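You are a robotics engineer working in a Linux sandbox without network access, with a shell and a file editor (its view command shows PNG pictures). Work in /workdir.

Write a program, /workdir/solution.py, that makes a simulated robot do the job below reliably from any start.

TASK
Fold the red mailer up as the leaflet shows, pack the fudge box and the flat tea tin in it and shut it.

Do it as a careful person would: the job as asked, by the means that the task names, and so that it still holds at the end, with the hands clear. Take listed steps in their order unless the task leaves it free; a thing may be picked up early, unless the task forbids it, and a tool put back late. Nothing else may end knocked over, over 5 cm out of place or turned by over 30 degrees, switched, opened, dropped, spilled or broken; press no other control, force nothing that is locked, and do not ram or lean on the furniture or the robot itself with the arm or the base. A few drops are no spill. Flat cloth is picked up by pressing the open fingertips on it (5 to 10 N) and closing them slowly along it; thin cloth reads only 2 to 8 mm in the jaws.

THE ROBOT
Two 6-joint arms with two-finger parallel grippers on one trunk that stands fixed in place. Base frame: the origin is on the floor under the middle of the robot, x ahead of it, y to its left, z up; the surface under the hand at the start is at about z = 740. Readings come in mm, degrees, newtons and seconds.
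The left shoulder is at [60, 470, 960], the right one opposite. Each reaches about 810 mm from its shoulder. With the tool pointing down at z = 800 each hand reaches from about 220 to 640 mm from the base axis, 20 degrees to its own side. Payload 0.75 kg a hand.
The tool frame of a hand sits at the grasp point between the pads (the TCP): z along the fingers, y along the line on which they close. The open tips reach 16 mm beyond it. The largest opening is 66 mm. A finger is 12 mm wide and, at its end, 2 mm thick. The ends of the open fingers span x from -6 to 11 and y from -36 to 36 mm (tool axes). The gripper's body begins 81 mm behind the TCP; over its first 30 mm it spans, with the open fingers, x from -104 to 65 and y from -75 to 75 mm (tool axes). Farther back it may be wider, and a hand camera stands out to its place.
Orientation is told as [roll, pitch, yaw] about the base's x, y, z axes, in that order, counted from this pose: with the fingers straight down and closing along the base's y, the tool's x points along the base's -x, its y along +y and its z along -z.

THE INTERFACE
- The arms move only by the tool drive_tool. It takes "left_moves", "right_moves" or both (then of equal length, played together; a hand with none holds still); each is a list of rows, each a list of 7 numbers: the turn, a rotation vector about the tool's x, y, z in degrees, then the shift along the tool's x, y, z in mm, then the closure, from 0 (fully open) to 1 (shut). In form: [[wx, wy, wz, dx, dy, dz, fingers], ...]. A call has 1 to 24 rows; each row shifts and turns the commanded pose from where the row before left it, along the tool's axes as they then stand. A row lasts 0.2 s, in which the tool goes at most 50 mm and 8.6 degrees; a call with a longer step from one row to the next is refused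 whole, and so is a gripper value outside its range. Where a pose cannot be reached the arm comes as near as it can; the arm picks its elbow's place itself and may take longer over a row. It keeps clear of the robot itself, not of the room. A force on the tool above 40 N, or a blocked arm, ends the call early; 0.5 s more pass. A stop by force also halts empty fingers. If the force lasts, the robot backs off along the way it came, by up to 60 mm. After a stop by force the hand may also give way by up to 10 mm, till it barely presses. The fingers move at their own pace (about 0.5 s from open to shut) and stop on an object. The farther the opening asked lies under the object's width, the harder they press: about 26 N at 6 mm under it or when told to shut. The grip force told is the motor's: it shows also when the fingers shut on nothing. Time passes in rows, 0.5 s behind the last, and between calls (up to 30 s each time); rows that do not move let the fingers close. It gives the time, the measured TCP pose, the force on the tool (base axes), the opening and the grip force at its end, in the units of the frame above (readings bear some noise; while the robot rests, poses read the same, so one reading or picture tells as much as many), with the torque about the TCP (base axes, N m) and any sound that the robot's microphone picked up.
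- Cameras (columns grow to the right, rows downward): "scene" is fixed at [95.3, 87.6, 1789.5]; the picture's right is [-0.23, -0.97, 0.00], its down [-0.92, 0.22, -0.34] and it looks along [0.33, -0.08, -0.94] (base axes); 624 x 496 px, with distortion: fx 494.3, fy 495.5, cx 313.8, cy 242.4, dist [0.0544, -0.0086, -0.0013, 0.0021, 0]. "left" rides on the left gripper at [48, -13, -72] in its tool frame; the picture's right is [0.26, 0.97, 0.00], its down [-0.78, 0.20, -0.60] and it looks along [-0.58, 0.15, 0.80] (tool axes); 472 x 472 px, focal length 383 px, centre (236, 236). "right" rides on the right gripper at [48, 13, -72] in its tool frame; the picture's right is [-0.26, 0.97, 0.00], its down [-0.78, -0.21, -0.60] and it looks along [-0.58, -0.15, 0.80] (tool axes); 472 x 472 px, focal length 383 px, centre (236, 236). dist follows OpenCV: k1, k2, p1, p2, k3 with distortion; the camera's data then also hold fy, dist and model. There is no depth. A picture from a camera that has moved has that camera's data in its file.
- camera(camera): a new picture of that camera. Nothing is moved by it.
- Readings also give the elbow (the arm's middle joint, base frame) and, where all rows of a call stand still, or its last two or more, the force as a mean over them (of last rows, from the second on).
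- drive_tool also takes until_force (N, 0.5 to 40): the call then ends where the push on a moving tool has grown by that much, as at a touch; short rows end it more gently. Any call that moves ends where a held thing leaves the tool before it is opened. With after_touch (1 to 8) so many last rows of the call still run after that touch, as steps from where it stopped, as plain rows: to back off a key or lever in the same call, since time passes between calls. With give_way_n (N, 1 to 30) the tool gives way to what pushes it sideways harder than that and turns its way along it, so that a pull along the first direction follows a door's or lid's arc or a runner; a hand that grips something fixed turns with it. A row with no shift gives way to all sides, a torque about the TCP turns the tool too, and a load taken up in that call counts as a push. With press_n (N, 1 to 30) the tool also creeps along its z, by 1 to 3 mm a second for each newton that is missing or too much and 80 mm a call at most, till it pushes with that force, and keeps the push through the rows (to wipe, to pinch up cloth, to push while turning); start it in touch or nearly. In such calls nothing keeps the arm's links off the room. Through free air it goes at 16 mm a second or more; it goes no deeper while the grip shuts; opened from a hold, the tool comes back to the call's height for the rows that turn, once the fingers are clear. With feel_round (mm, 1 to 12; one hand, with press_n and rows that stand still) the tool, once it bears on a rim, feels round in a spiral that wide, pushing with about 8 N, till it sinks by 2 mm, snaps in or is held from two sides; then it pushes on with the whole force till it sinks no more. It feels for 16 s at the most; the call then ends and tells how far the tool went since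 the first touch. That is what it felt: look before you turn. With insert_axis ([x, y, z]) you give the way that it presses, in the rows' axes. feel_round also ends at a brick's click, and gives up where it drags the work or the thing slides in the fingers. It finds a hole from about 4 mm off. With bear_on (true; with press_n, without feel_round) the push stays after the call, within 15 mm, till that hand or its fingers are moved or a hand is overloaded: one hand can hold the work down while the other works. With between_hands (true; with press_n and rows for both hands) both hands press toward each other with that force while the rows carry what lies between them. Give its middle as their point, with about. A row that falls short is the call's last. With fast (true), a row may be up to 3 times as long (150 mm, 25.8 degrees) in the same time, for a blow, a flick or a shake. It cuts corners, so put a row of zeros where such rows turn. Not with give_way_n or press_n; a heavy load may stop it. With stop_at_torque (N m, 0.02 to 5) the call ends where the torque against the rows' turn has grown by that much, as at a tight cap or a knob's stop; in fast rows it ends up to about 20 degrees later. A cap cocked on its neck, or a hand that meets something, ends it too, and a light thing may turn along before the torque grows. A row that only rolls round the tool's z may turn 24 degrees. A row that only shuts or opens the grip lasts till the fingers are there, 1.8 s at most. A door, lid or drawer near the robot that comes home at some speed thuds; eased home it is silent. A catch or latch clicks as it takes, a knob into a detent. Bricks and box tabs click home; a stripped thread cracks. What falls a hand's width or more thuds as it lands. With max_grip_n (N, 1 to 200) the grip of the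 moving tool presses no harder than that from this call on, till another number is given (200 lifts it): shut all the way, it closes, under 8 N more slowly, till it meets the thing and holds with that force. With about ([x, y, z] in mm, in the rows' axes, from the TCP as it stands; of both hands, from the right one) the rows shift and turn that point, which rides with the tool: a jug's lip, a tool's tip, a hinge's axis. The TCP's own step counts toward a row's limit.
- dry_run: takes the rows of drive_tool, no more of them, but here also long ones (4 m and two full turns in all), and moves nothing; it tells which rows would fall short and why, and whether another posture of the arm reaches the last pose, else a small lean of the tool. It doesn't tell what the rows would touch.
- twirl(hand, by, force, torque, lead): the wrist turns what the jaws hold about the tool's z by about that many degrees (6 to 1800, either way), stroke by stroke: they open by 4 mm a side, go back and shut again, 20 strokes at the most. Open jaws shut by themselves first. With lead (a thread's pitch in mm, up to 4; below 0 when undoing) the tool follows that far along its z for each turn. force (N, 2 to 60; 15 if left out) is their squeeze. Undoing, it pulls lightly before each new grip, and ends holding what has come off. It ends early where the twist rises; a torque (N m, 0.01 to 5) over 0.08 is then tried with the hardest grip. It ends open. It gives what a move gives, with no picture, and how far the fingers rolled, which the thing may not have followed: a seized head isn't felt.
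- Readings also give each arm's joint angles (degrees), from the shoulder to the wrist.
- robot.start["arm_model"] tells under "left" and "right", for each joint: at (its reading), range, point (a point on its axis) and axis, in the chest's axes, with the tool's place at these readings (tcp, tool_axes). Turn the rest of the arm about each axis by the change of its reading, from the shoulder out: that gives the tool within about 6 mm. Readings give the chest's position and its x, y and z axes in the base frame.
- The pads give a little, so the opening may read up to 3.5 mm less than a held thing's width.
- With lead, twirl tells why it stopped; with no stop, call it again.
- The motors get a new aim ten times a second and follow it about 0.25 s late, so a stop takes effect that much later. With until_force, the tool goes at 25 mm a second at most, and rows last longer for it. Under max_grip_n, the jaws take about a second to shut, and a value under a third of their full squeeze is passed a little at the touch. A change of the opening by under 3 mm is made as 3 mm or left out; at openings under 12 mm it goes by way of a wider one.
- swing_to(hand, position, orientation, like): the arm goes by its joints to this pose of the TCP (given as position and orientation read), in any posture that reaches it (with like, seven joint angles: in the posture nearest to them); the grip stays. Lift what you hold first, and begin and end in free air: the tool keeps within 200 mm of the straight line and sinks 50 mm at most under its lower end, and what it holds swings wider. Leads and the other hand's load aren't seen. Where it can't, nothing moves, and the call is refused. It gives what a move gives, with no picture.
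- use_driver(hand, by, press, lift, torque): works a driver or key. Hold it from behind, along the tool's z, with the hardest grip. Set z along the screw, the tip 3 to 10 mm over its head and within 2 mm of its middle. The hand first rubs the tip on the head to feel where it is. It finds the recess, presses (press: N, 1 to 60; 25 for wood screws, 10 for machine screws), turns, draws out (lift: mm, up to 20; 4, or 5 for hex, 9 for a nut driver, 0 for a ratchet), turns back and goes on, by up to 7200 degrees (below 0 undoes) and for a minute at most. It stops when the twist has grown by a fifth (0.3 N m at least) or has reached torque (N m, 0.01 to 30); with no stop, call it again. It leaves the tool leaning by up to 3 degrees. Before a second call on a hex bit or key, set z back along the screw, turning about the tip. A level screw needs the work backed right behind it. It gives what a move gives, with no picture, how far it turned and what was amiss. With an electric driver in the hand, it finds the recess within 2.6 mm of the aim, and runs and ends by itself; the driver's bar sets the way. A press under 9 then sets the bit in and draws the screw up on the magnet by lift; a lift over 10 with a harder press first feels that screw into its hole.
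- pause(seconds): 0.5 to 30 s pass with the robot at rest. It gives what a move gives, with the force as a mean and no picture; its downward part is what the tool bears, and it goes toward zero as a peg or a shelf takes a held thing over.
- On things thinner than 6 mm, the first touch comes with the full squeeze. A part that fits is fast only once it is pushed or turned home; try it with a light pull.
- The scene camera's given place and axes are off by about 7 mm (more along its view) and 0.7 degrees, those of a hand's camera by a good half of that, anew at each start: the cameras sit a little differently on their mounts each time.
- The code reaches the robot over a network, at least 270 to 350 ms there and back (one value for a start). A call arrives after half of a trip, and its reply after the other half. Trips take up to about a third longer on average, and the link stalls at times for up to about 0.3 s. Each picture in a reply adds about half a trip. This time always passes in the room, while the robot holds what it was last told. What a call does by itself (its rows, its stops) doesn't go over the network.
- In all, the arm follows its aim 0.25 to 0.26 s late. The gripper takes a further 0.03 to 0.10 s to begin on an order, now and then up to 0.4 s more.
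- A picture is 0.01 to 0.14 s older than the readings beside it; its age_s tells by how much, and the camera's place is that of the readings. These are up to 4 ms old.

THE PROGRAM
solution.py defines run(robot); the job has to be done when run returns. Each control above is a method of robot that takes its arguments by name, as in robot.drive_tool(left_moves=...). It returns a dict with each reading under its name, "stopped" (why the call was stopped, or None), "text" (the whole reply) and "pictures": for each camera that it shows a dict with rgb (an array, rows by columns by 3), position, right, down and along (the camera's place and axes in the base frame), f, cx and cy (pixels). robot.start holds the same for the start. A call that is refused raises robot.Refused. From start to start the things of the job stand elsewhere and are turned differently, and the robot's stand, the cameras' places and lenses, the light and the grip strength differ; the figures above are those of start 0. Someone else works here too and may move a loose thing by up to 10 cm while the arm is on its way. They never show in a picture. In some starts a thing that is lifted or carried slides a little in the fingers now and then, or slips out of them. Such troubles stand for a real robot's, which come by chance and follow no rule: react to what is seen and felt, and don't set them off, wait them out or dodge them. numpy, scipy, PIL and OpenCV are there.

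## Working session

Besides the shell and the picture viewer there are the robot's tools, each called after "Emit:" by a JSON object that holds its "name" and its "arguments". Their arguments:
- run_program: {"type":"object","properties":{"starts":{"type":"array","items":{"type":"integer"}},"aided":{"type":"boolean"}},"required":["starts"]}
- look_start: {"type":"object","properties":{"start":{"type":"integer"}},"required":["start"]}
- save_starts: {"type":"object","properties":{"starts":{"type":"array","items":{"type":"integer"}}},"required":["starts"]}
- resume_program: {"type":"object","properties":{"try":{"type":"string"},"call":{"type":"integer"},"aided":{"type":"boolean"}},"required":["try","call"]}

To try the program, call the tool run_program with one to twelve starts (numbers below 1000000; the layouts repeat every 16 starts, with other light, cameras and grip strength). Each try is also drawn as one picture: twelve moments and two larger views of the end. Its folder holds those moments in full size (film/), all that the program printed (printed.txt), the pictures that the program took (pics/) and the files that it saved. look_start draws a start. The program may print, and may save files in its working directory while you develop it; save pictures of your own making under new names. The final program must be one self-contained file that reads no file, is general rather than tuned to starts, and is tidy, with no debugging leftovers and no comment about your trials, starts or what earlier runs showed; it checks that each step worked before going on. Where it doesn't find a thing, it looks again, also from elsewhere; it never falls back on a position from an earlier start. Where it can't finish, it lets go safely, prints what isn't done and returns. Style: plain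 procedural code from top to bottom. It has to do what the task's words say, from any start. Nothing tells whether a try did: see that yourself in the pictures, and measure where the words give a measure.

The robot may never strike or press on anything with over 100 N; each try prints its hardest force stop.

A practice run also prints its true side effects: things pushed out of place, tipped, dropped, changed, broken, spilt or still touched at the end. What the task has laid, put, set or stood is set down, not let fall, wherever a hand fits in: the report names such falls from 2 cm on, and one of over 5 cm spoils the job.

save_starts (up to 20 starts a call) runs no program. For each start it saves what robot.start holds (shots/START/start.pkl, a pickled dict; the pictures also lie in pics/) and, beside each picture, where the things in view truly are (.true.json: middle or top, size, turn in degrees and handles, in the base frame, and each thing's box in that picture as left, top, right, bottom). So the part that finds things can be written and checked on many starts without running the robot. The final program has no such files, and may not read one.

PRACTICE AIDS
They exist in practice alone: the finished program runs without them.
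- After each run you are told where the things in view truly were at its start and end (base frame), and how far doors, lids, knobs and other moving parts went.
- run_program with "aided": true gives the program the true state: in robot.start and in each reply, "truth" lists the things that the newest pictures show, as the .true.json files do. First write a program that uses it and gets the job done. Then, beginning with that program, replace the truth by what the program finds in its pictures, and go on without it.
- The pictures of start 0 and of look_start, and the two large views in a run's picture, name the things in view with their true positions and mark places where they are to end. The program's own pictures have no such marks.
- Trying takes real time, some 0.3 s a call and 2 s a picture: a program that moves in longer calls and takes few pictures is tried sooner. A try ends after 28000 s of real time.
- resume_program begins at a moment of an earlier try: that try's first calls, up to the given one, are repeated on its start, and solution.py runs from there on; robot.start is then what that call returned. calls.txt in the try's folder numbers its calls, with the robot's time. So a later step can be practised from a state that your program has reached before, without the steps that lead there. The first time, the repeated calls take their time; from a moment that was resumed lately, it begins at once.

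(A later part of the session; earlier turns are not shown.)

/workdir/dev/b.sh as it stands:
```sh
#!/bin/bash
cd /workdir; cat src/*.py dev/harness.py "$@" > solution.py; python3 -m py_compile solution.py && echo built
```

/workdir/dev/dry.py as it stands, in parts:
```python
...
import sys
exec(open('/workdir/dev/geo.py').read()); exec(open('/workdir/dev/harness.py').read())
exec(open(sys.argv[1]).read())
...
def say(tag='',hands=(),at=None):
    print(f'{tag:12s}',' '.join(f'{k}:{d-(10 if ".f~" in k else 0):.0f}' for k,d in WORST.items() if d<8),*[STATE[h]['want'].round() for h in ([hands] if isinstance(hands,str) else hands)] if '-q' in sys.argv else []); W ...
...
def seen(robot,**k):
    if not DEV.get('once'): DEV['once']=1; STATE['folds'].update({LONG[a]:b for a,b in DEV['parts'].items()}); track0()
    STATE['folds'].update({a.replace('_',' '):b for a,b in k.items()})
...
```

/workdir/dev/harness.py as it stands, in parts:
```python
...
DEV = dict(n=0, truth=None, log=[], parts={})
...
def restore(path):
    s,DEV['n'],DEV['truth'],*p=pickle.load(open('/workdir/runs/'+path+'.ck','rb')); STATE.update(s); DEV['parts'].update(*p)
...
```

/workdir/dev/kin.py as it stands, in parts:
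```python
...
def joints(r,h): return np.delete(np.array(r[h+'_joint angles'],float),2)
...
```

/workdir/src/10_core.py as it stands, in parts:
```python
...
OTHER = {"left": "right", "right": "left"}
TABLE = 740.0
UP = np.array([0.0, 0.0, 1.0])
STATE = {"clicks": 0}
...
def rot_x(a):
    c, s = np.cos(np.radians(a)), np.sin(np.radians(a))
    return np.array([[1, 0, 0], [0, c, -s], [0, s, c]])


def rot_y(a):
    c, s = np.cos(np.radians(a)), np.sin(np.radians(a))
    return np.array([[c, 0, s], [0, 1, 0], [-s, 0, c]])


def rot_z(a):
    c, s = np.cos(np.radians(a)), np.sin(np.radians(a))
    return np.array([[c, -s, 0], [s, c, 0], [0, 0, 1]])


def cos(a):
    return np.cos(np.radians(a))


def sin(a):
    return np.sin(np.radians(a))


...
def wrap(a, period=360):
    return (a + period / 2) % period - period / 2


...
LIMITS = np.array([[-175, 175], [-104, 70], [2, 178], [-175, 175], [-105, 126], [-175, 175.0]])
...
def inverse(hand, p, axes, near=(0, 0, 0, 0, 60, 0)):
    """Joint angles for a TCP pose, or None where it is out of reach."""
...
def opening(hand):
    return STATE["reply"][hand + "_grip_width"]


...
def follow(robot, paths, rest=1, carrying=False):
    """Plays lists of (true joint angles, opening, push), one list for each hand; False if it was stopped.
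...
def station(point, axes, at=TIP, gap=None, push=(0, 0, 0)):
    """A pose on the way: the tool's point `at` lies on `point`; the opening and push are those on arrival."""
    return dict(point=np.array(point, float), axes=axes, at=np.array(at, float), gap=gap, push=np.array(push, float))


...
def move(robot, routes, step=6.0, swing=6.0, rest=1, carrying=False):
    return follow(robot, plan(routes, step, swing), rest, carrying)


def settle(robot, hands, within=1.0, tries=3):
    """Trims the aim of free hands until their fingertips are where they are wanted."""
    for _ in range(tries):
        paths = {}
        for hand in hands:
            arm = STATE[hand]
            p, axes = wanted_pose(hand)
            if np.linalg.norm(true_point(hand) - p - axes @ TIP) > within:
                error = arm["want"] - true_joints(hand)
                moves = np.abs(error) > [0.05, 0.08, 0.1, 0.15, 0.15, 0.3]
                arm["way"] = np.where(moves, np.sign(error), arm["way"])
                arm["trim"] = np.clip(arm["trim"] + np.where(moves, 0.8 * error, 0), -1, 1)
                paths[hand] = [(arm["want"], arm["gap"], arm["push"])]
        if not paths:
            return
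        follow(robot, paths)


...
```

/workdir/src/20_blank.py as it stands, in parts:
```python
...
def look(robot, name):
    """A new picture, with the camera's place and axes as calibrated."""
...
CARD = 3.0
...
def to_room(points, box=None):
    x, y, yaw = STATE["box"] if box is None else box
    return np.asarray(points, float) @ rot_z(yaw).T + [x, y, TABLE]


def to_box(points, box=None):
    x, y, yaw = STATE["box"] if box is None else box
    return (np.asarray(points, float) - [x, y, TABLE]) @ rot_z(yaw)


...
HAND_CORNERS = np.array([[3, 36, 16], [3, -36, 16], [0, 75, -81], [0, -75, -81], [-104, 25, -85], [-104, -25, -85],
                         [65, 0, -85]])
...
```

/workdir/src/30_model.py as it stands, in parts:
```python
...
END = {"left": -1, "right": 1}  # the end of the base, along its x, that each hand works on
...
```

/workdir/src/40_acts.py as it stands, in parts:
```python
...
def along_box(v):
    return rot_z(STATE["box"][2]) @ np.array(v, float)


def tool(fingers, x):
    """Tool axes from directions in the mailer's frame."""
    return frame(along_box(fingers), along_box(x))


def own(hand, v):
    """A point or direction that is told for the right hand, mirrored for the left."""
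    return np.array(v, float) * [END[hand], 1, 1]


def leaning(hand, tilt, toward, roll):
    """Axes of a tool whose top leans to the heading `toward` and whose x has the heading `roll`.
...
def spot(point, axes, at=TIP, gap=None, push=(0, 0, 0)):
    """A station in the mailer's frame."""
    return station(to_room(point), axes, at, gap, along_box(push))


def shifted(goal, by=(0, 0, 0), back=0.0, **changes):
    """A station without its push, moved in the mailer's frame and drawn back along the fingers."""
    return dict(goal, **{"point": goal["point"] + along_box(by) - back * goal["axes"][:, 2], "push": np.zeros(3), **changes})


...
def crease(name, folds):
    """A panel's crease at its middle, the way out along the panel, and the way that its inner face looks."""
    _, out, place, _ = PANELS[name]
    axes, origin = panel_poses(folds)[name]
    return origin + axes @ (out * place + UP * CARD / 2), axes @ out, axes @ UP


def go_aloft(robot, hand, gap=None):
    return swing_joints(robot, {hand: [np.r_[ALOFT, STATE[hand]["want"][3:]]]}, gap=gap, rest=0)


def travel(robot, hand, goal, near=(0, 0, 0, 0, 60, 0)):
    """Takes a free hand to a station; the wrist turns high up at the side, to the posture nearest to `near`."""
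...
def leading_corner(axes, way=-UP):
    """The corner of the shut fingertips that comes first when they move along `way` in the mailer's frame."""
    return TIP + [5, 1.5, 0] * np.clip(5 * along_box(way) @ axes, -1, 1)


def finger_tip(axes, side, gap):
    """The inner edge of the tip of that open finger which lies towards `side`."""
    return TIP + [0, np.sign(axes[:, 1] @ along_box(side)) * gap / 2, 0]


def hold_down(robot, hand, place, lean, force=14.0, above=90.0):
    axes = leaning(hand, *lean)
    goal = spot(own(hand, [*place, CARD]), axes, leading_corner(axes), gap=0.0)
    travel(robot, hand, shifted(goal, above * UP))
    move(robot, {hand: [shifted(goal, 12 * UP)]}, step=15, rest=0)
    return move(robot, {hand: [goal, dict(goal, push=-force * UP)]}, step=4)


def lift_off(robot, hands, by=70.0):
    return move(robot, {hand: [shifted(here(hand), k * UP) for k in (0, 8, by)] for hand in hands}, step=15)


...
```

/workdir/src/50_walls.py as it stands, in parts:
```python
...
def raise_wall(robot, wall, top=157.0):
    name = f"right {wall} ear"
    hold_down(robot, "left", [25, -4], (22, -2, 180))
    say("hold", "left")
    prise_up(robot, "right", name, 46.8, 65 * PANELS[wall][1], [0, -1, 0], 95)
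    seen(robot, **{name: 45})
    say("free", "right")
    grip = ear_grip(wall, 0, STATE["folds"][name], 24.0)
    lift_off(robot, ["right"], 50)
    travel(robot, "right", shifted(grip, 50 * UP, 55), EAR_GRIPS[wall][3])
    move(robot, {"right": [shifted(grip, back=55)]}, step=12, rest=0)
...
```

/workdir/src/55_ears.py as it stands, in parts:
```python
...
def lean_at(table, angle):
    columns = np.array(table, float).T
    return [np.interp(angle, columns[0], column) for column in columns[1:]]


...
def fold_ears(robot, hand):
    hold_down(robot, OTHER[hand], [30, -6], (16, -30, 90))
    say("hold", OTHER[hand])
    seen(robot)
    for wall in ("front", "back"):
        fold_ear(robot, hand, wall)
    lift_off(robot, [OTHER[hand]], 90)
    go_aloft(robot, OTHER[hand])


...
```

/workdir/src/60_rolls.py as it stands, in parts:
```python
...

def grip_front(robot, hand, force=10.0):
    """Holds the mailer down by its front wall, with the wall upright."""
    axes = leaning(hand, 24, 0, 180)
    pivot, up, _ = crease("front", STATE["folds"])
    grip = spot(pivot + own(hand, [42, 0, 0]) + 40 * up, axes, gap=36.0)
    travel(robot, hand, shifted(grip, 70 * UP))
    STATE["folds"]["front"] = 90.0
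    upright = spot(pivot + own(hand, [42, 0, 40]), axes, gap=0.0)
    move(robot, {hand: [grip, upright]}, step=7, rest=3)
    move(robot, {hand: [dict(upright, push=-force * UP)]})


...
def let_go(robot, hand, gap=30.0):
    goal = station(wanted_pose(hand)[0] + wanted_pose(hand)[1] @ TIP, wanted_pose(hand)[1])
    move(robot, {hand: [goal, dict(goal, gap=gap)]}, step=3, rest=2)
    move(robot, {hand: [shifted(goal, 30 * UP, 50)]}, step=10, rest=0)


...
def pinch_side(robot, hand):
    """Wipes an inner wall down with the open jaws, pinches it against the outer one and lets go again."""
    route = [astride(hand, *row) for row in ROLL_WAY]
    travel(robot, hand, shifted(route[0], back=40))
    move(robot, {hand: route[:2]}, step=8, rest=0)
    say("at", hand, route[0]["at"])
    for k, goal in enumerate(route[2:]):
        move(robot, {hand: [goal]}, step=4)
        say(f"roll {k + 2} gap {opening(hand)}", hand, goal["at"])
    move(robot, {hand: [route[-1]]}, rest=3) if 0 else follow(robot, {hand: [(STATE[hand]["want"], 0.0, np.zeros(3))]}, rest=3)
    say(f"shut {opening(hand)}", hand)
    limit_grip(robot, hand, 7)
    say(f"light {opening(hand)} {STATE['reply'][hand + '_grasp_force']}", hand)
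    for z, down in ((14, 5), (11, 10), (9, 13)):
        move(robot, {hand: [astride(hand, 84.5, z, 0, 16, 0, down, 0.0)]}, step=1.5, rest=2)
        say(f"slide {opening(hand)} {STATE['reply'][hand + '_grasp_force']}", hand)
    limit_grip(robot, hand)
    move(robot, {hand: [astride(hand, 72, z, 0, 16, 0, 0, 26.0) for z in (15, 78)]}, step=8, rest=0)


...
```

View /tmp/a.png

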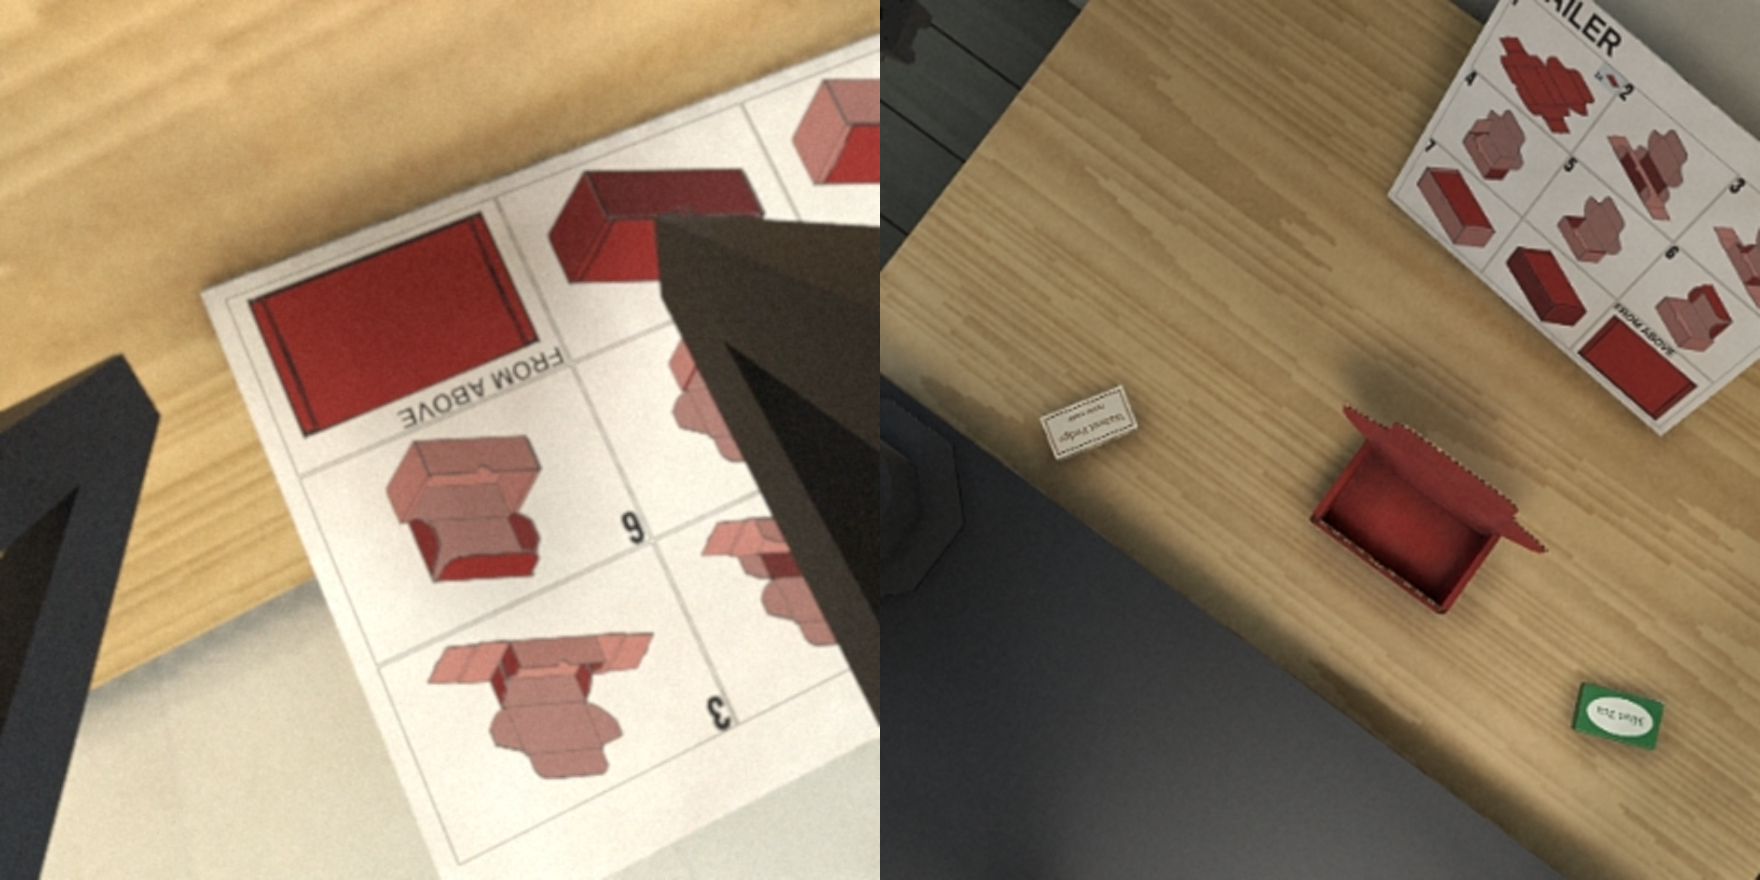

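```bash
cd /workdir; python3 - <<'E'
s=open('src/60_rolls.py').read()
s=s.replace('''    move(robot, {hand: [route[-1]]}, rest=3) if 0 else follow(robot, {hand: [(STATE[hand]["want"], 0.0, np.zeros(3))]}, rest=3)''','''    squeeze(robot, hand, 0.0)''')
s=s.replace('''def grip_front(robot, hand, force=10.0):
    """Holds the mailer down by its front wall, with the wall upright."""
    axes = leaning(hand, 24, 0, 180)
    pivot, up, _ = crease("front", STATE["folds"])
    grip = spot(pivot + own(hand, [42, 0, 0]) + 40 * up, axes, gap=36.0)
    travel(robot, hand, shifted(grip, 70 * UP))
    STATE["folds"]["front"] = 90.0
    upright = spot(pivot + own(hand, [42, 0, 40]), axes, gap=0.0)''','''def grip_front(robot, hand, force=10.0, x=42.0):
    """Holds the mailer down by its front wall, with the wall upright."""
    axes = leaning(hand, 24, 0, 180)
    pivot, up, _ = crease("front", STATE["folds"])
    grip = spot(pivot + own(hand, [x, 0, 0]) + 40 * up, axes, gap=36.0)
    travel(robot, hand, shifted(grip, 70 * UP))
    STATE["folds"]["front"] = 90.0
    upright = spot(pivot + own(hand, [x, 0, 40]), axes, gap=0.0)''')
open('src/60_rolls.py','w').write(s)
s=open('src/10_core.py').read()
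s=s.replace('''def settle(robot''','''def squeeze(robot, hand, gap):
    """Opens or shuts the jaws where they are, and gives the opening that they come to."""
    follow(robot, {hand: [(STATE[hand]["want"], gap, STATE[hand]["push"])]}, rest=3)
    return opening(hand)


def settle(robot''')
open('src/10_core.py','w').write(s)
s=open('dev/harness.py').read()
s+='''
def true_item(name):
    t=[a for a in DEV['truth'] if a['name'].startswith(name)]
    if t: DEV['item'+name]=(t[0]['centre'],t[0]['yaw'],t[0]['tilt'])
    c,yaw,tilt=DEV['item'+name]; b=STATE['box']-STATE['gauge']
    return np.r_[to_room(to_box(c,b))[:2],yaw+STATE['gauge'][2]]
def items_said():
    b=STATE['box']-STATE['gauge']
    print('   items',[(a['name'][:5],to_box(a['centre'],b).round(),round(wrap(a['yaw']-b[2],180)),a['tilt']) for a in DEV['truth'] if a['name'][0]=='f'])
'''
open('dev/harness.py','w').write(s)
E
cat > src/70_pack.py <<'E'


# ---------------------------------------------------------------- packing

SIZES = {"fudge box": (100, 52, 17), "flat tea tin": (90, 54, 17)}
GRIP_HEIGHT = 6.0


def item_grip(hand, place, bottom=0.0, gap=None):
    """The jaws across the width of an item that lies at (x, y, turn) in the room; the tool leans along its length."""
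    axes = rot_z(place[2] - STATE["box"][2]) @ leaning(hand, 12, 0, 180)
    point = [*place[:2], TABLE + bottom + GRIP_HEIGHT] + rot_z(place[2]) @ own(hand, [4, 0, 0])
    return station(point, axes, gap=gap)


def ease(hand, goal):
    """How far, in mm or degrees, a hand at a station stays from the robot's platform and the ends of its joints."""
    p = goal["point"] - goal["axes"] @ goal["at"]
    q, corners = inverse(hand, p, goal["axes"]), p + HAND_CORNERS @ goal["axes"].T
    if q is None:
        return -np.inf
    return min(np.maximum(corners[:, 0] - 190, corners[:, 2] - 833).min(), (q - LIMITS[:, 0]).min(), (LIMITS[:, 1] - q).min())


def pick(robot, hand, place):
    grip = max((item_grip(hand, place + [0, 0, half], gap=66.0) for half in (0, 180)), key=lambda goal: ease(hand, goal))
    travel(robot, hand, shifted(grip, 90 * UP))
    move(robot, {hand: [shifted(grip, 22 * UP)]}, step=15)
    settle(robot, [hand])
    move(robot, {hand: [grip]}, step=5)
    say("around", hand)
    squeeze(robot, hand, 0.0)
    say(f"grip {opening(hand)}", hand)
    move(robot, {hand: [shifted(grip, 120 * UP, gap=0.0)]}, step=12, carrying=True)
    say(f"lifted {opening(hand)}", hand)


def put_in(robot, hand, name, bottom):
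    """Comes in over the front wall, so that the hand's body presses the lid back, and sets the item down."""
    goal = item_grip(hand, STATE["box"], bottom)
    travel(robot, hand, shifted(goal, [0, -45, 82 - bottom]))
    say("front", hand)
    STATE["folds"]["lid"] = -30
    move(robot, {hand: [shifted(goal, [0, -25, 68 - bottom]), shifted(goal, [0, 0, 66 - bottom])]}, step=8, carrying=True)
    say("over", hand)
    move(robot, {hand: [shifted(goal, 12 * UP)]}, step=7, carrying=True)
    say("low", hand)
    move(robot, {hand: [dict(goal, push=-3 * UP)]}, step=3)
    say("down", hand)
    squeeze(robot, hand, SIZES[name][1] + 6)
    say("open", hand)
    move(robot, {hand: [shifted(goal), shifted(goal, [0, 0, 66 - bottom]), shifted(goal, [0, -45, 82 - bottom])]}, step=8, rest=0)
    STATE["folds"]["lid"] = -5
    say("out", hand)
E
cat > dev/e24.py <<'E'
def main(robot):
    restore('040_start13/262'); seen(robot); true_item('fudge'); true_item('flat')
    for hand,name,z in (('left','fudge box',3),('right','flat tea tin',20)):
        pick(robot,hand,true_item(name.split()[0]))
        grip_front(robot,OTHER[hand],x=68); say('held',OTHER[hand]); seen(robot)
        put_in(robot,hand,name,z); go_aloft(robot,hand)
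        let_go(robot,OTHER[hand]); go_aloft(robot,OTHER[hand]); look(robot,'scene'); seen(robot); say('packed'); items_said()
E
python3 dev/dry.py dev/e24.py -q
```

```text
around        [ 30.  19. 135.  -1.  39.  -1.]
grip 2.0      [ 30.  19. 135.  -1.  39.  -1.]
lifted 2.0    [ 30.  -2. 130.  -0.  64.  -2.]
held         r.f~right front ear:-4 r.f~right outer:-4 r.f~right top:-5 r.f~right inner:-5 [ 49.  29. 107.  33.  30. 112.]
front         [ 57.  37.  77.   8.  56. 144.]
over          [ 53.  44.  68.   8.  58. 140.]
low          l.rail~lid:3 [ 53.  48.  70.   9.  52. 138.]
down         l.rail~lid:-1 [ 53.  50.  70.   9.  51. 138.]
open         l.rail~lid:-1 [ 53.  50.  70.   9.  51. 138.]
out          l.rail~lid:-1 [ 57.  37.  77.   8.  56. 144.]
packed       r.f~right front ear:-4 r.f~right outer:-4 r.f~right top:-6 r.f~right inner:-6
   items [('fudge', array([-359., -111.,    8.]), 58, 0), ('flat ', array([314., -28.,   8.]), 22, 0)]
around        [ 18.  23. 126.  22.  34.  68.]
grip 2.0      [ 18.  23. 126.  22.  34.  68.]
lifted 2.0    [ 18.   5. 121.  15.  55.  78.]
held         l.f~left front ear:-4 l.f~left outer:-4 l.f~left top:-5 l.f~left inner:-4 [ 50.  30. 105.  32.  30. 115.]
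front         [ 57.  36.  80.   8.  55. 142.]
over          [ 52.  42.  71.   9.  57. 138.]
low           [ 52.  45.  72.   9.  53. 137.]
down         r.rail~lid:5 [ 52.  47.  72.   9.  52. 137.]
open         r.rail~lid:5 [ 52.  47.  72.   9.  52. 137.]
out          r.rail~lid:5 [ 57.  36.  80.   8.  55. 142.]
packed       l.f~left front ear:-4 l.f~left outer:-4 l.f~left top:-6 l.f~left inner:-6
   items [('fudge', array([-359., -111.,    8.]), 58, 0), ('flat ', array([314., -28.,   8.]), 22, 0)]
end          
```

```bash
cd /workdir; sed -i 's/x=68/x=56/' dev/e24.py; python3 dev/dry.py dev/e24.py | head -9; dev/b.sh dev/e24.py
```

```text
around       
grip 2.0     
lifted 2.0   
held         
front        hands:4
over         hands:-0
low          l.rail~lid:3
down         l.rail~lid:-1
open         l.rail~lid:-1
built
```

Emit:
{"name": "resume_program", "arguments": {"try": "040_start13", "call": 262, "aided": true}}

```text
start 13: the program ran to its end; ended at 844 s after 46 calls; force stops 0; side effects: none; picture: runs/042_start13/film.png
truly, at the start (base frame, mm): red mailer middle [330.0, -1.0, 741.0], turned -79.0 degrees; fudge box middle [269.0, 352.0, 748.0], turned 148.0 degrees; red mailer inside top [334.0, 0.0, 743.0], turned -79.0 degrees; flat tea tin middle [351.0, -321.0, 748.0], turned 112.0 degrees; red mailer left back ear middle [387.0, 120.0, 741.0], turned to 0.0 degrees (shut 90.0, open 0.0); red mailer left lid wing middle [468.0, 126.0, 741.0], turned to 0.0 degrees (shut 90.0, open 0.0); red mailer left inner wall middle [295.0, 177.0, 741.0], turned to -0.0 degrees (shut 90.0, open 0.0); red mailer right outer wall middle [353.0, -116.0, 741.0], turned to -0.0 degrees (shut 90.0, open 0.0); red mailer left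 wall top middle [301.0, 146.0, 741.0], turned to -0.0 degrees (shut 90.0, open 0.0); red mailer right wall top middle [360.0, -148.0, 741.0], turned to -0.0 degrees (shut 90.0, open 0.0); red mailer right front ear middle [274.0, -122.0, 741.0], turned to -0.0 degrees (shut 90.0, open 0.0); red mailer right inner wall middle [366.0, -179.0, 741.0], turned to -0.0 degrees (shut 90.0, open 0.0); red mailer left outer wall middle [308.0, 114.0, 741.0], turned to -0.0 degrees (shut 90.0, open 0.0); red mailer right back ear middle [429.0, -91.0, 741.0], turned to 0.0 degrees (shut 90.0, open 0.0); red mailer front wall middle [252.0, -17.0, 741.0], turned to 0.0 degrees (shut 90.0, open 0.0); red mailer back wall middle [410.0, 15.0, 741.0], turned to -0.0 degrees (shut 90.0, open 0.0)
truly, at the end (base frame, mm): red mailer middle [387.0, -12.0, 741.0], turned -90.0 degrees; fudge box middle [391.0, -2.0, 751.0], turned -84.0 degrees; red mailer inside top [391.0, -12.0, 743.0], turned -90.0 degrees; flat tea tin middle [383.0, -16.0, 768.0], turned 87.0 degrees; red mailer right lid wing middle [443.0, -110.0, 850.0], turned to 0.9 degrees (shut 90.0, open 0.0); red mailer left lid wing middle [444.0, 86.0, 850.0], turned to 0.1 degrees (shut 90.0, open 0.0); red mailer tuck flap middle [451.0, -12.0, 924.0], turned to 0.0 degrees (shut 90.0, open 0.0); red mailer right wall top middle [386.0, -97.0, 799.0], turned to 94.7 degrees (shut 90.0, open 0.0); red mailer left wall top middle [388.0, 73.0, 799.0], turned to 94.5 degrees (shut 90.0, open 0.0); red mailer right outer wall middle [386.0, -100.0, 771.0], turned to 89.5 degrees (shut 90.0, open 0.0); red mailer lid middle [444.0, -12.0, 849.0], turned to -4.4 degrees (shut 90.0, open 0.0); red mailer right inner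 wall middle [386.0, -93.0, 771.0], turned to 84.6 degrees (shut 90.0, open 0.0); red mailer left outer wall middle [388.0, 77.0, 771.0], turned to 89.5 degrees (shut 90.0, open 0.0); red mailer left inner wall middle [387.0, 69.0, 771.0], turned to 84.8 degrees (shut 90.0, open 0.0); red mailer back wall middle [439.0, -12.0, 771.0], turned to 89.2 degrees (shut 90.0, open 0.0); red mailer front wall middle [335.0, -12.0, 770.0], turned to 89.6 degrees (shut 90.0, open 0.0)
truly, parts that move: red mailer left back ear turns from 90 (shut) to 0 (open) degrees: 0 at the start, 0 to 0 on the way, 0 at the end; red mailer left lid wing turns from 90 (shut) to 0 (open) degrees: 0 at the start, 0 to 0.1 on the way, 0.1 at the end; red mailer left inner wall turns from 90 (shut) to 0 (open) degrees: -0 at the start, -0 to 84.8 on the way, 84.8 at the end; red mailer right outer wall turns from 90 (shut) to 0 (open) degrees: -0 at the start, -0 to 89.5 on the way, 89.5 at the end; red mailer left wall top turns from 90 (shut) to 0 (open) degrees: -0 at the start, -0 to 94.9 on the way, 94.5 at the end; red mailer right wall top turns from 90 (shut) to 0 (open) degrees: -0 at the start, -0 to 95 on the way, 94.7 at the end; red mailer right front ear turns from 90 (shut) to 0 (open) degrees: -0 at the start, -0 to -0 on the way, -0 at the end; red mailer right inner wall turns from 90 (shut) to 0 (open) degrees: -0 at the start, -0 to 85.1 on the way, 84.6 at the end
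8] down l:[-2.4  7.3 23.1] e[ 1.6  7.3 14.1] F[-3.  2. 16.] | B=86 F=90 LID=-14 Lin=85 Lout=90 Ltop=95 Rin=84 Rout=89 Rtop=95 box 388 -15 741 yaw -95 tilt 0
[279] open l:[-2.9  8.1 21.5] e[ 1.1  8.1 12.5] F[-1.  3. 15.] | B=86 F=89 LID=-16 Lin=85 Lout=90 Ltop=95 Rin=84 Rout=89 Rtop=95 box 387 -14 741 yaw -94 tilt 0
[280] out l:[ -5.5 -45.9  85.8] e[-1.5 -0.9 -2.2] F[4. 2. 0.] | B=88 F=89 LID=-4 Lin=85 Lout=90 Ltop=95 Rin=84 Rout=89 Rtop=95 box 385 -13 742 yaw -94 tilt 0
[285] packed | B=89 F=89 LID=-4 Lin=85 Lout=90 Ltop=95 Rin=84 Rout=90 Rtop=95 box 385 -15 741 yaw -93 tilt 0
   items [('fudge', array([-9.,  2., 11.]), 6, 0), ('flat ', array([308., -18.,   8.]), 25, 0)]
[291] around r:[313.2 -18.7   5.2] e[ 1.9 -2.7 -0.8] F[ 1. -1. -0.] | B=89 F=89 LID=-4 Lin=85 Lout=90 Ltop=95 Rin=84 Rout=90 Rtop=95 box 385 -15 741 yaw -93 tilt 0
[292] grip 53.0 r:[312.7 -18.3   4.9] e[ 1.4 -2.2 -1.1] F[ 1. -0.  7.] | B=89 F=89 LID=-4 Lin=85 Lout=90 Ltop=95 Rin=84 Rout=90 Rtop=95 box 385 -15 741 yaw -93 tilt 0
[293] lifted 53.0 r:[312.5 -16.7 128.8] e[ 1.2 -0.7  2.8] F[-0.  0. -2.] | B=89 F=89 LID=-4 Lin=85 Lout=90 Ltop=95 Rin=84 Rout=90 Rtop=95 box 385 -15 741 yaw -93 tilt 0
[296] held l:[-54.7 -54.4  42.3] e[ 1.3 -2.9  0.8] F[-2. -2. 17.] | B=89 F=90 LID=-4 Lin=85 Lout=90 Ltop=95 Rin=84 Rout=90 Rtop=95 box 382 -15 742 yaw -93 tilt 0
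[298] front r:[  6.  -45.1  87.9] e[ 2.  -0.1 -0.1] F[ 3. -2. -0.] | B=89 F=90 LID=-4 Lin=85 Lout=90 Ltop=95 Rin=84 Rout=90 Rtop=95 box 389 -10 742 yaw -89 tilt 0
[299] over r:[ 4.8 -2.5 71.5] e[ 0.8 -2.5 -0.5] F[ 4. -4.  0.] | B=89 F=90 LID=-7 Lin=85 Lout=90 Ltop=95 Rin=84 Rout=90 Rtop=95 box 389 -10 741 yaw -89 tilt 0
[300] low r:[ 5.7 -0.5 39.6] e[ 1.7 -0.5  1.6] F[-1. -1.  2.] | B=88 F=90 LID=-10 Lin=85 Lout=90 Ltop=94 Rin=84 Rout=90 Rtop=95 box 389 -10 741 yaw -89 tilt 0
[301] down r:[ 5.2  0.7 31.3] e[1.2 0.7 5.3] F[-0.  0. 10.] | B=87 F=90 LID=-11 Lin=85 Lout=90 Ltop=94 Rin=84 Rout=90 Rtop=95 box 389 -10 741 yaw -89 tilt 0
[302] open r:[ 6.6  1.5 29.5] e[2.6 1.5 3.5] F[0. 1. 9.] | B=86 F=89 LID=-13 Lin=85 Lout=90 Ltop=94 Rin=85 Rout=90 Rtop=95 box 387 -12 741 yaw -90 tilt 0
[303] out r:[  6.3 -45.7  88.4] e[ 2.3 -0.7  0.4] F[-3.  2. -1.] | B=89 F=89 LID=-4 Lin=85 Lout=90 Ltop=94 Rin=85 Rout=90 Rtop=95 box 387 -12 742 yaw -90 tilt 0
[308] packed | B=89 F=90 LID=-4 Lin=85 Lout=90 Ltop=94 Rin=85 Rout=90 Rtop=95 box 387 -12 741 yaw -90 tilt 0
   items [('fudge', array([-10.,   4.,  11.]), 6, 0), ('flat ', array([ 4., -4., 28.]), -3, 0)]
```

```bash
cd /workdir; head -12 runs/042_start13/printed.txt; ls runs/042_start13/film | head -20
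```

```text
[268] around l:[-358.2 -111.5    5.7] e[-1.5 -3.9 -0.3] F[0. 1. 2.] | B=89 F=90 Lin=84 Lout=90 Ltop=95 Rin=85 Rout=90 Rtop=94 box 380 -7 742 yaw -90 tilt 0
[269] grip 51.2 l:[-358.4 -111.9    5.3] e[-1.7 -4.3 -0.7] F[1. 1. 5.] | B=89 F=90 Lin=84 Lout=90 Ltop=95 Rin=85 Rout=90 Rtop=94 box 380 -7 742 yaw -90 tilt 0
[270] lifted 51.2 l:[-356.7 -109.9  125.3] e[ 0.1 -2.2 -0.7] F[ 0.  0. -4.] | B=89 F=90 Lin=84 Lout=90 Ltop=95 Rin=85 Rout=90 Rtop=94 box 380 -7 742 yaw -90 tilt 0
[273] held r:[ 56.4 -51.4  41.1] e[ 0.4  0.1 -0.4] F[ 1.  1. 22.] | B=90 F=90 Lin=84 Lout=90 Ltop=95 Rin=84 Rout=90 Rtop=95 box 381 -8 741 yaw -90 tilt 0
[275] front l:[ -5.3 -47.   87.9] e[-1.3 -2.  -0.1] F[-3. -2. -0.] | B=90 F=91 Lin=85 Lout=90 Ltop=95 Rin=84 Rout=90 Rtop=95 box 389 -15 742 yaw -96 tilt 1
[276] over l:[-3.6 -3.6 73.5] e[ 0.4 -3.6  1.5] F[-3. -4. -1.] | B=90 F=91 LID=-8 Lin=85 Lout=90 Ltop=95 Rin=84 Rout=89 Rtop=95 box 389 -15 742 yaw -95 tilt 1
[277] low l:[-3.7  2.6 31.3] e[ 0.3  2.6 10.3] F[-1.  1.  9.] | B=88 F=90 LID=-11 Lin=85 Lout=90 Ltop=95 Rin=84 Rout=89 Rtop=95 box 388 -15 742 yaw -95 tilt 0
[278] down l:[-2.4  7.3 23.1] e[ 1.6  7.3 14.1] F[-3.  2. 16.] | B=86 F=90 LID=-14 Lin=85 Lout=90 Ltop=95 Rin=84 Rout=89 Rtop=95 box 388 -15 741 yaw -95 tilt 0
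[279] open l:[-2.9  8.1 21.5] e[ 1.1  8.1 12.5] F[-1.  3. 15.] | B=86 F=89 LID=-16 Lin=85 Lout=90 Ltop=95 Rin=84 Rout=89 Rtop=95 box 387 -14 741 yaw -94 tilt 0
[280] out l:[ -5.5 -45.9  85.8] e[-1.5 -0.9 -2.2] F[4. 2. 0.] | B=88 F=89 LID=-4 Lin=85 Lout=90 Ltop=95 Rin=84 Rout=89 Rtop=95 box 385 -13 742 yaw -94 tilt 0
[285] packed | B=89 F=89 LID=-4 Lin=85 Lout=90 Ltop=95 Rin=84 Rout=90 Rtop=95 box 385 -15 741 yaw -93 tilt 0
   items [('fudge', array([-9.,  2., 11.]), 6, 0), ('flat ', array([308., -18.,   8.]), 25, 0)]
00_720s.png
01_720s.png
02_720s.png
03_759s.png
04_759s.png
05_784s.png
06_784s.png
07_827s.png
08_827s.png
09_844s.png
10_844s.png
11_844s.png
```

View /workdir/runs/042_start13/film.png

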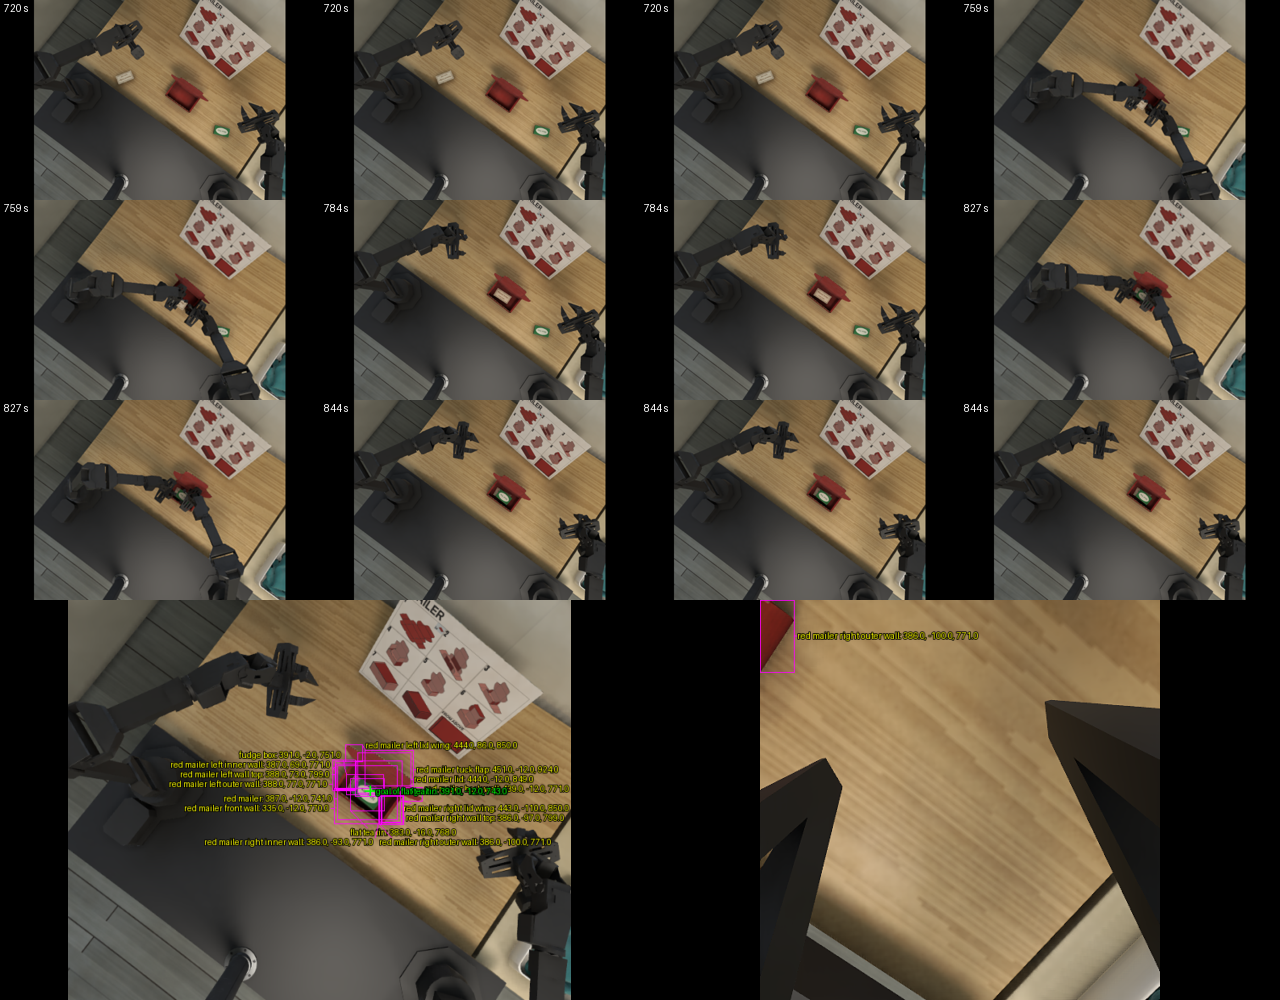

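```bash
cd /workdir; python3 - <<'E'
s=open('src/40_acts.py').read()
s=s.replace("goal = spot(own(hand, [*place, CARD]), axes, leading_corner(axes), gap=0.0)","goal = spot(own(hand, place), axes, leading_corner(axes), gap=0.0)")
open('src/40_acts.py','w').write(s)
s=open('src/50_walls.py').read().replace('"left", [25, -4], (22','"left", [25, -4, CARD], (22'); open('src/50_walls.py','w').write(s)
s=open('src/55_ears.py').read().replace('[30, -6], (16','[30, -6, CARD], (16'); open('src/55_ears.py','w').write(s)
E
cat > src/80_lid.py <<'E'


# ---------------------------------------------------------------- the lid

def hold_tray(robot, hand):
    return hold_down(robot, hand, [83, -18, 61.5], (38, 0, 180), 10.0, 50.0)


def tuck_grip(hand, angle, lid=0.0, gap=None):
    """The jaws on the tuck flap's end, coming from the side."""
    pivot, way, _ = crease("tuck", {"back": 90, "lid": lid, "tuck": angle})
    inward = own(hand, [-1, 0, 0])
    return spot(pivot + own(hand, [52, 0, 0]) + 24 * way, tool(inward * cos(12) - way * sin(12), -way), gap=gap)


def crease_tuck(robot, hand, top=112.0):
    lid = STATE["folds"]["lid"]
    grip = tuck_grip(hand, STATE["folds"].get("tuck", 0.0), lid, 36.0)
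    travel(robot, hand, shifted(grip, back=70))
    move(robot, {hand: [grip]}, step=8)
    say("around", hand)
    squeeze(robot, hand, 0.0)
    say(f"grip {opening(hand)}", hand)
    for a0, a1 in ((0, 40), (40, 80), (80, top), (top, 66)):
        STATE["folds"].update(tuck=a1, lid=0.0)
        move(robot, {hand: [tuck_grip(hand, a) for a in np.linspace(a0, a1, 5)[1:]]}, swing=7)
        say(f"tuck {a1}", hand)
    grip = tuck_grip(hand, 66, gap=24.0)
    move(robot, {hand: [grip, shifted(grip, back=70)]}, step=8, rest=0)
    say("free", hand)


WING_LEANS = [(-30, 48, 30, 146), (30, 46, 19, 128), (75, 46, 4, 110), (120, 47, -8, 93), (158, 48, -18, 77)]


def wing_push(hand, angle, force=0.0):
    """The shut fingertips on the outside of a wing, close to the lid's crease, where they have little hold on the lid."""
    name = f"{hand} wing"
    _, out, face = crease(name, {"back": 90, name: angle})
    axes = leaning(hand, *lean_at(WING_LEANS, angle))
    clear = CARD / 2 + np.abs(along_box(face) @ axes) @ [5, 1.5, 0]
    return spot(own(hand, [77.3, 52, 86]) + 27 * out - clear * face, axes, gap=0.0, push=force * face)


def fold_wing(robot, hand, top=158.0):
    name = f"{hand} wing"
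    start = wing_push(hand, -30)
    travel(robot, hand, shifted(start, back=70), [0, 0, 0, -90, -50, -40])
    move(robot, {hand: [start]}, step=10, rest=0)
    say("behind", hand)
    for a0, a1 in ((-30, 30), (30, 80), (80, 120), (120, top)):
        STATE["folds"][name] = a1
        move(robot, {hand: [wing_push(hand, a, np.interp(a, [0, 90], [0, 3])) for a in np.linspace(a0, a1, 6)[1:]]}, step=7, rest=1)
        say(f"wing {a1}", hand)
    back = [wing_push(hand, a) for a in np.linspace(top, 72, 8)[1:]]
    STATE["folds"][name] = 0.6 * (top - 12)
    move(robot, {hand: back + [shifted(back[-1], back=90)]}, step=12, swing=8, rest=0)
    say("out", hand)


# The way of the front fingertip on the tuck flap. Columns: the angles of lid and flap, the fingertip's distance from
# the flap's crease, and the tool's lean to the front.
SHUTTING_WAY = [(0, 40, 28, 0), (3, 64, 27, 0), (12, 85, 26, 8), (26, 94, 25, 16), (40, 102, 25, 23), (50, 112, 25, 28),
                (57, 115, 25, 30), (63, 112, 24, 30), (69, 108, 22, 28)]


def on_tuck(hand, lid, tuck, radius, lean, gap=45.0):
    pivot, way, face = crease("tuck", {"back": 90, "lid": lid, "tuck": tuck})
    turned = rot_x(lean) @ rot_y(END[hand] * 10)
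    axes = tool(turned @ -UP, turned @ own(hand, [-1, 0, 0]))
    return spot(pivot + own(hand, [8, 0, 0]) + radius * way - face * CARD / 2, axes, finger_tip(axes, [0, -1, 0], gap), gap)


def shut_lid(robot, hand):
    route = [on_tuck(hand, *row) for row in SHUTTING_WAY]
    travel(robot, hand, shifted(route[0], 40 * UP))
    for row, goal in zip(SHUTTING_WAY, route):
        STATE["folds"].update(lid=row[0], tuck=row[1])
        move(robot, {hand: [goal]}, step=5)
        say(f"shut {row}", hand, goal["at"])
E
cat > dev/e25.py <<'E'
def main(robot):
    restore('042_start13/308'); seen(robot)
    hold_tray(robot,'left'); say('held','left'); seen(robot)
    crease_tuck(robot,'right'); seen(robot)
    fold_wing(robot,'right'); go_aloft(robot,'right')
    lift_off(robot,['left']); go_aloft(robot,'left'); look(robot,'scene'); seen(robot); say('one')
    hold_tray(robot,'right'); say('held','right'); seen(robot)
    fold_wing(robot,'left'); seen(robot); go_aloft(robot,'left'); look(robot,'scene'); say('two')
    shut_lid(robot,'left')
E
python3 dev/dry.py dev/e25.py -q
```

```text
held          [ 41.  29. 107.  62.  32.  80.]
around        [  27.   34.   99.   99.   63. -128.]
grip 2.0     r.f~tuck:-4 [  27.   34.   99.   99.   63. -128.]Traceback (most recent call last):
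  File "/workdir/dev/dry.py", line 49, in <module>
    main(Fake()); say('end')
    ~~~~^^^^^^^^
  File "<string>", line 4, in main
  File "<string>", line 1205, in crease_tuck
  File "<string>", line 332, in move
  File "<string>", line 325, in plan
Failed: the right arm cannot reach [424. -61. 920.]
```

```bash
cd /workdir; sed -i 's/way \* sin(12), -way), gap=gap/way * sin(12), way), gap=gap/' src/80_lid.py; python3 dev/dry.py dev/e25.py -q
```

```text
held          [ 41.  29. 107.  62.  32.  80.]
around        [27. 35. 99. 99. 63. 51.]
grip 2.0     r.f~tuck:-4 [27. 35. 99. 99. 63. 51.]
tuck 40      r.f~tuck:-5 [ 30.  31. 112. 116.  60.  -7.]
tuck 80      r.f~tuck:-5 [ 32.  35. 115. 129.  68. -58.]
tuck 112.0   r.f~tuck:-5 [ 32.  41. 113. 131.  77. -93.]
tuck 66      r.f~tuck:-5 [ 32.  33. 115. 126.  64. -41.]
free          [ 23.  28. 125. 119.  71. -43.]
behind        [  25.   48.   71. -130.  -74.  -52.]
wing 30       [  27.   38.   91. -124.  -60.  -45.]
wing 80       [  32.   31.  104. -111.  -43.  -39.]
wing 120      [  36.   29.  108. -100.  -33.  -35.]
wing 158.0    [ 39.  29. 109. -88. -24. -30.]
out          r.f~right wing:-8 [  22.   21.  107. -122.  -54.  -36.]
one          
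held          [ 39.  28. 110.  64.  33.  76.]
behind        [  27.   49.   69. -129.  -74.  -49.]
wing 30       [  29.   39.   89. -124.  -59.  -42.]
wing 80       [  34.   32.  102. -111.  -41.  -36.]
wing 120      [  38.   31.  105. -101.  -31.  -32.]
wing 158.0    [ 42.  31. 106. -89. -22. -27.]
out          l.f~left wing:-8 [  25.   21.  106. -121.  -52.  -34.]
two          Traceback (most recent call last):
  File "/workdir/dev/dry.py", line 49, in <module>
    main(Fake()); say('end')
    ~~~~^^^^^^^^
  File "<string>", line 9, in main
  File "<string>", line 1255, in shut_lid
  File "<string>", line 793, in travel
Failed: the left arm cannot reach [419.  -1. 961.]
```

```bash
cd /workdir; sed -i 's/rot_y(END\[hand\] \* 10)/rot_y(END[hand] * 25)/; s/own(hand, \[8, 0, 0\]) + radius/own(hand, [14, 0, 0]) + radius/' src/80_lid.py; python3 dev/dry.py dev/e25.py -q | tail -12; dev/b.sh dev/e25.py
```

```text
wing 30       [  29.   39.   89. -124.  -59.  -42.]
wing 80       [  34.   32.  102. -111.  -41.  -36.]
wing 120      [  38.   31.  105. -101.  -31.  -32.]
wing 158.0    [ 42.  31. 106. -89. -22. -27.]
out          l.f~left wing:-8 [  25.   21.  106. -121.  -52.  -34.]
two          
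shut (0, 40, 28, 0) l.f~tuck:-3 [ 44.  39.  59.  19.  65. 129.]
shut (3, 64, 27, 0)  [ 45.  37.  64.  20.  62. 129.]
shut (12, 85, 26, 8)  [ 49.  32.  77.  14.  49. 130.]
shut (26, 94, 25, 16)  [ 53.  28.  87.   5.  36. 137.]
shut (40, 102, 25, 23)  [ 57.  26.  95.  -9.  25. 150.]
shut (50, 112, 25, 28)  [ 59.  27.  99. -27.  20. 166.]
builtTraceback (most recent call last):
  File "/workdir/dev/dry.py", line 49, in <module>
    main(Fake()); say('end')
    ~~~~^^^^^^^^
  File "<string>", line 9, in main
  File "<string>", line 1258, in shut_lid
  File "<string>", line 332, in move
  File "<string>", line 325, in plan
Failed: the left arm cannot reach [349.   5. 833.]
```

```bash
cd /workdir; python3 - <<'E'
s=open('src/80_lid.py').read()
i=s.index('# The way of the front fingertip')
s=s[:i]+'''# The way of the front fingertip on the tuck flap: the angles of lid and flap, and its distance from the flap's crease.
SHUTTING_WAY = [(0, 40, 28), (3, 64, 27), (12, 85, 26), (26, 94, 25), (40, 102, 25), (50, 112, 25), (57, 115, 25),
                (63, 112, 24), (69, 108, 21)]


def over_lid(hand, point, side, lid, gap=56.0, down=0.0):
    """The open jaws over the lid, with the front (-1) or back (1) fingertip at a point."""
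    turned = rot_x(np.interp(lid, [10, 55], [0, 11])) @ rot_y(END[hand] * np.interp(lid, [0, 60], [24, 12]))
    axes = tool(turned @ -UP, turned @ own(hand, [-1, 0, 0]))
    return spot(point + own(hand, [14, 0, 0]), axes, finger_tip(axes, [0, side, 0], gap), gap, -down * UP)


def on_tuck(hand, lid, tuck, radius):
    pivot, way, face = crease("tuck", {"back": 90, "lid": lid, "tuck": tuck})
    return over_lid(hand, pivot + radius * way - face * CARD / 2, -1, lid)


def on_lid(hand, lid, radius, down=0.0):
    pivot, way, face = crease("lid", {"back": 90, "lid": lid})
    return over_lid(hand, pivot + radius * way - face * CARD / 2, 1, lid, down=down)


def shut_lid(robot, hand):
    route = [on_tuck(hand, *row) for row in SHUTTING_WAY]
    travel(robot, hand, shifted(route[0], 40 * UP))
    for row, goal in zip(SHUTTING_WAY, route):
        STATE["folds"].update(lid=row[0], tuck=row[1])
        move(robot, {hand: [goal]}, step=5)
        say(f"shut {row}", hand, goal["at"])
    for row in ((70, 55, 2), (76, 68, 3), (84, 76, 4), (90, 80, 6)):
        STATE["folds"].update(lid=row[0], tuck=95)
        goal = on_lid(hand, *row)
        move(robot, {hand: [goal]}, step=5)
        say(f"press {row}", hand, goal["at"])
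    lift_off(robot, [hand])
    say("off", hand)
'''
open('src/80_lid.py','w').write(s)
E
cat >> dev/e25.py <<'E'
    go_aloft(robot,'left'); lift_off(robot,['right']); go_aloft(robot,'right'); look(robot,'scene'); say('end')
E
python3 dev/dry.py dev/e25.py -q | tail -17; dev/b.sh dev/e25.py
```

```text
two          
shut (0, 40, 28) l.f~tuck:-3 [ 44.  40.  56.  18.  68. 130.]
shut (3, 64, 27)  [ 45.  39.  60.  18.  65. 130.]
shut (12, 85, 26)  [ 47.  37.  65.  16.  62. 132.]
shut (26, 94, 25)  [ 51.  35.  72.  11.  56. 135.]
shut (40, 102, 25)  [ 54.  35.  76.   5.  52. 141.]
shut (50, 112, 25)  [ 55.  35.  78.   0.  50. 144.]
shut (57, 115, 25)  [ 56.  36.  78.  -3.  49. 147.]
shut (63, 112, 24)  [ 57.  37.  79.  -3.  48. 148.]
shut (69, 108, 21)  [ 57.  37.  80.  -4.  47. 148.]
press (70, 55, 2)  [ 58.  37.  82.  -4.  46. 150.]
press (76, 68, 3)  [ 60.  36.  84.  -5.  44. 152.]
press (84, 76, 4)  [ 61.  36.  86.  -5.  42. 153.]
press (90, 80, 6)  [ 61.  36.  87.  -6.  41. 154.]
off           [ 61.  30.  84.  -5.  51. 153.]
end          
end          
built
```

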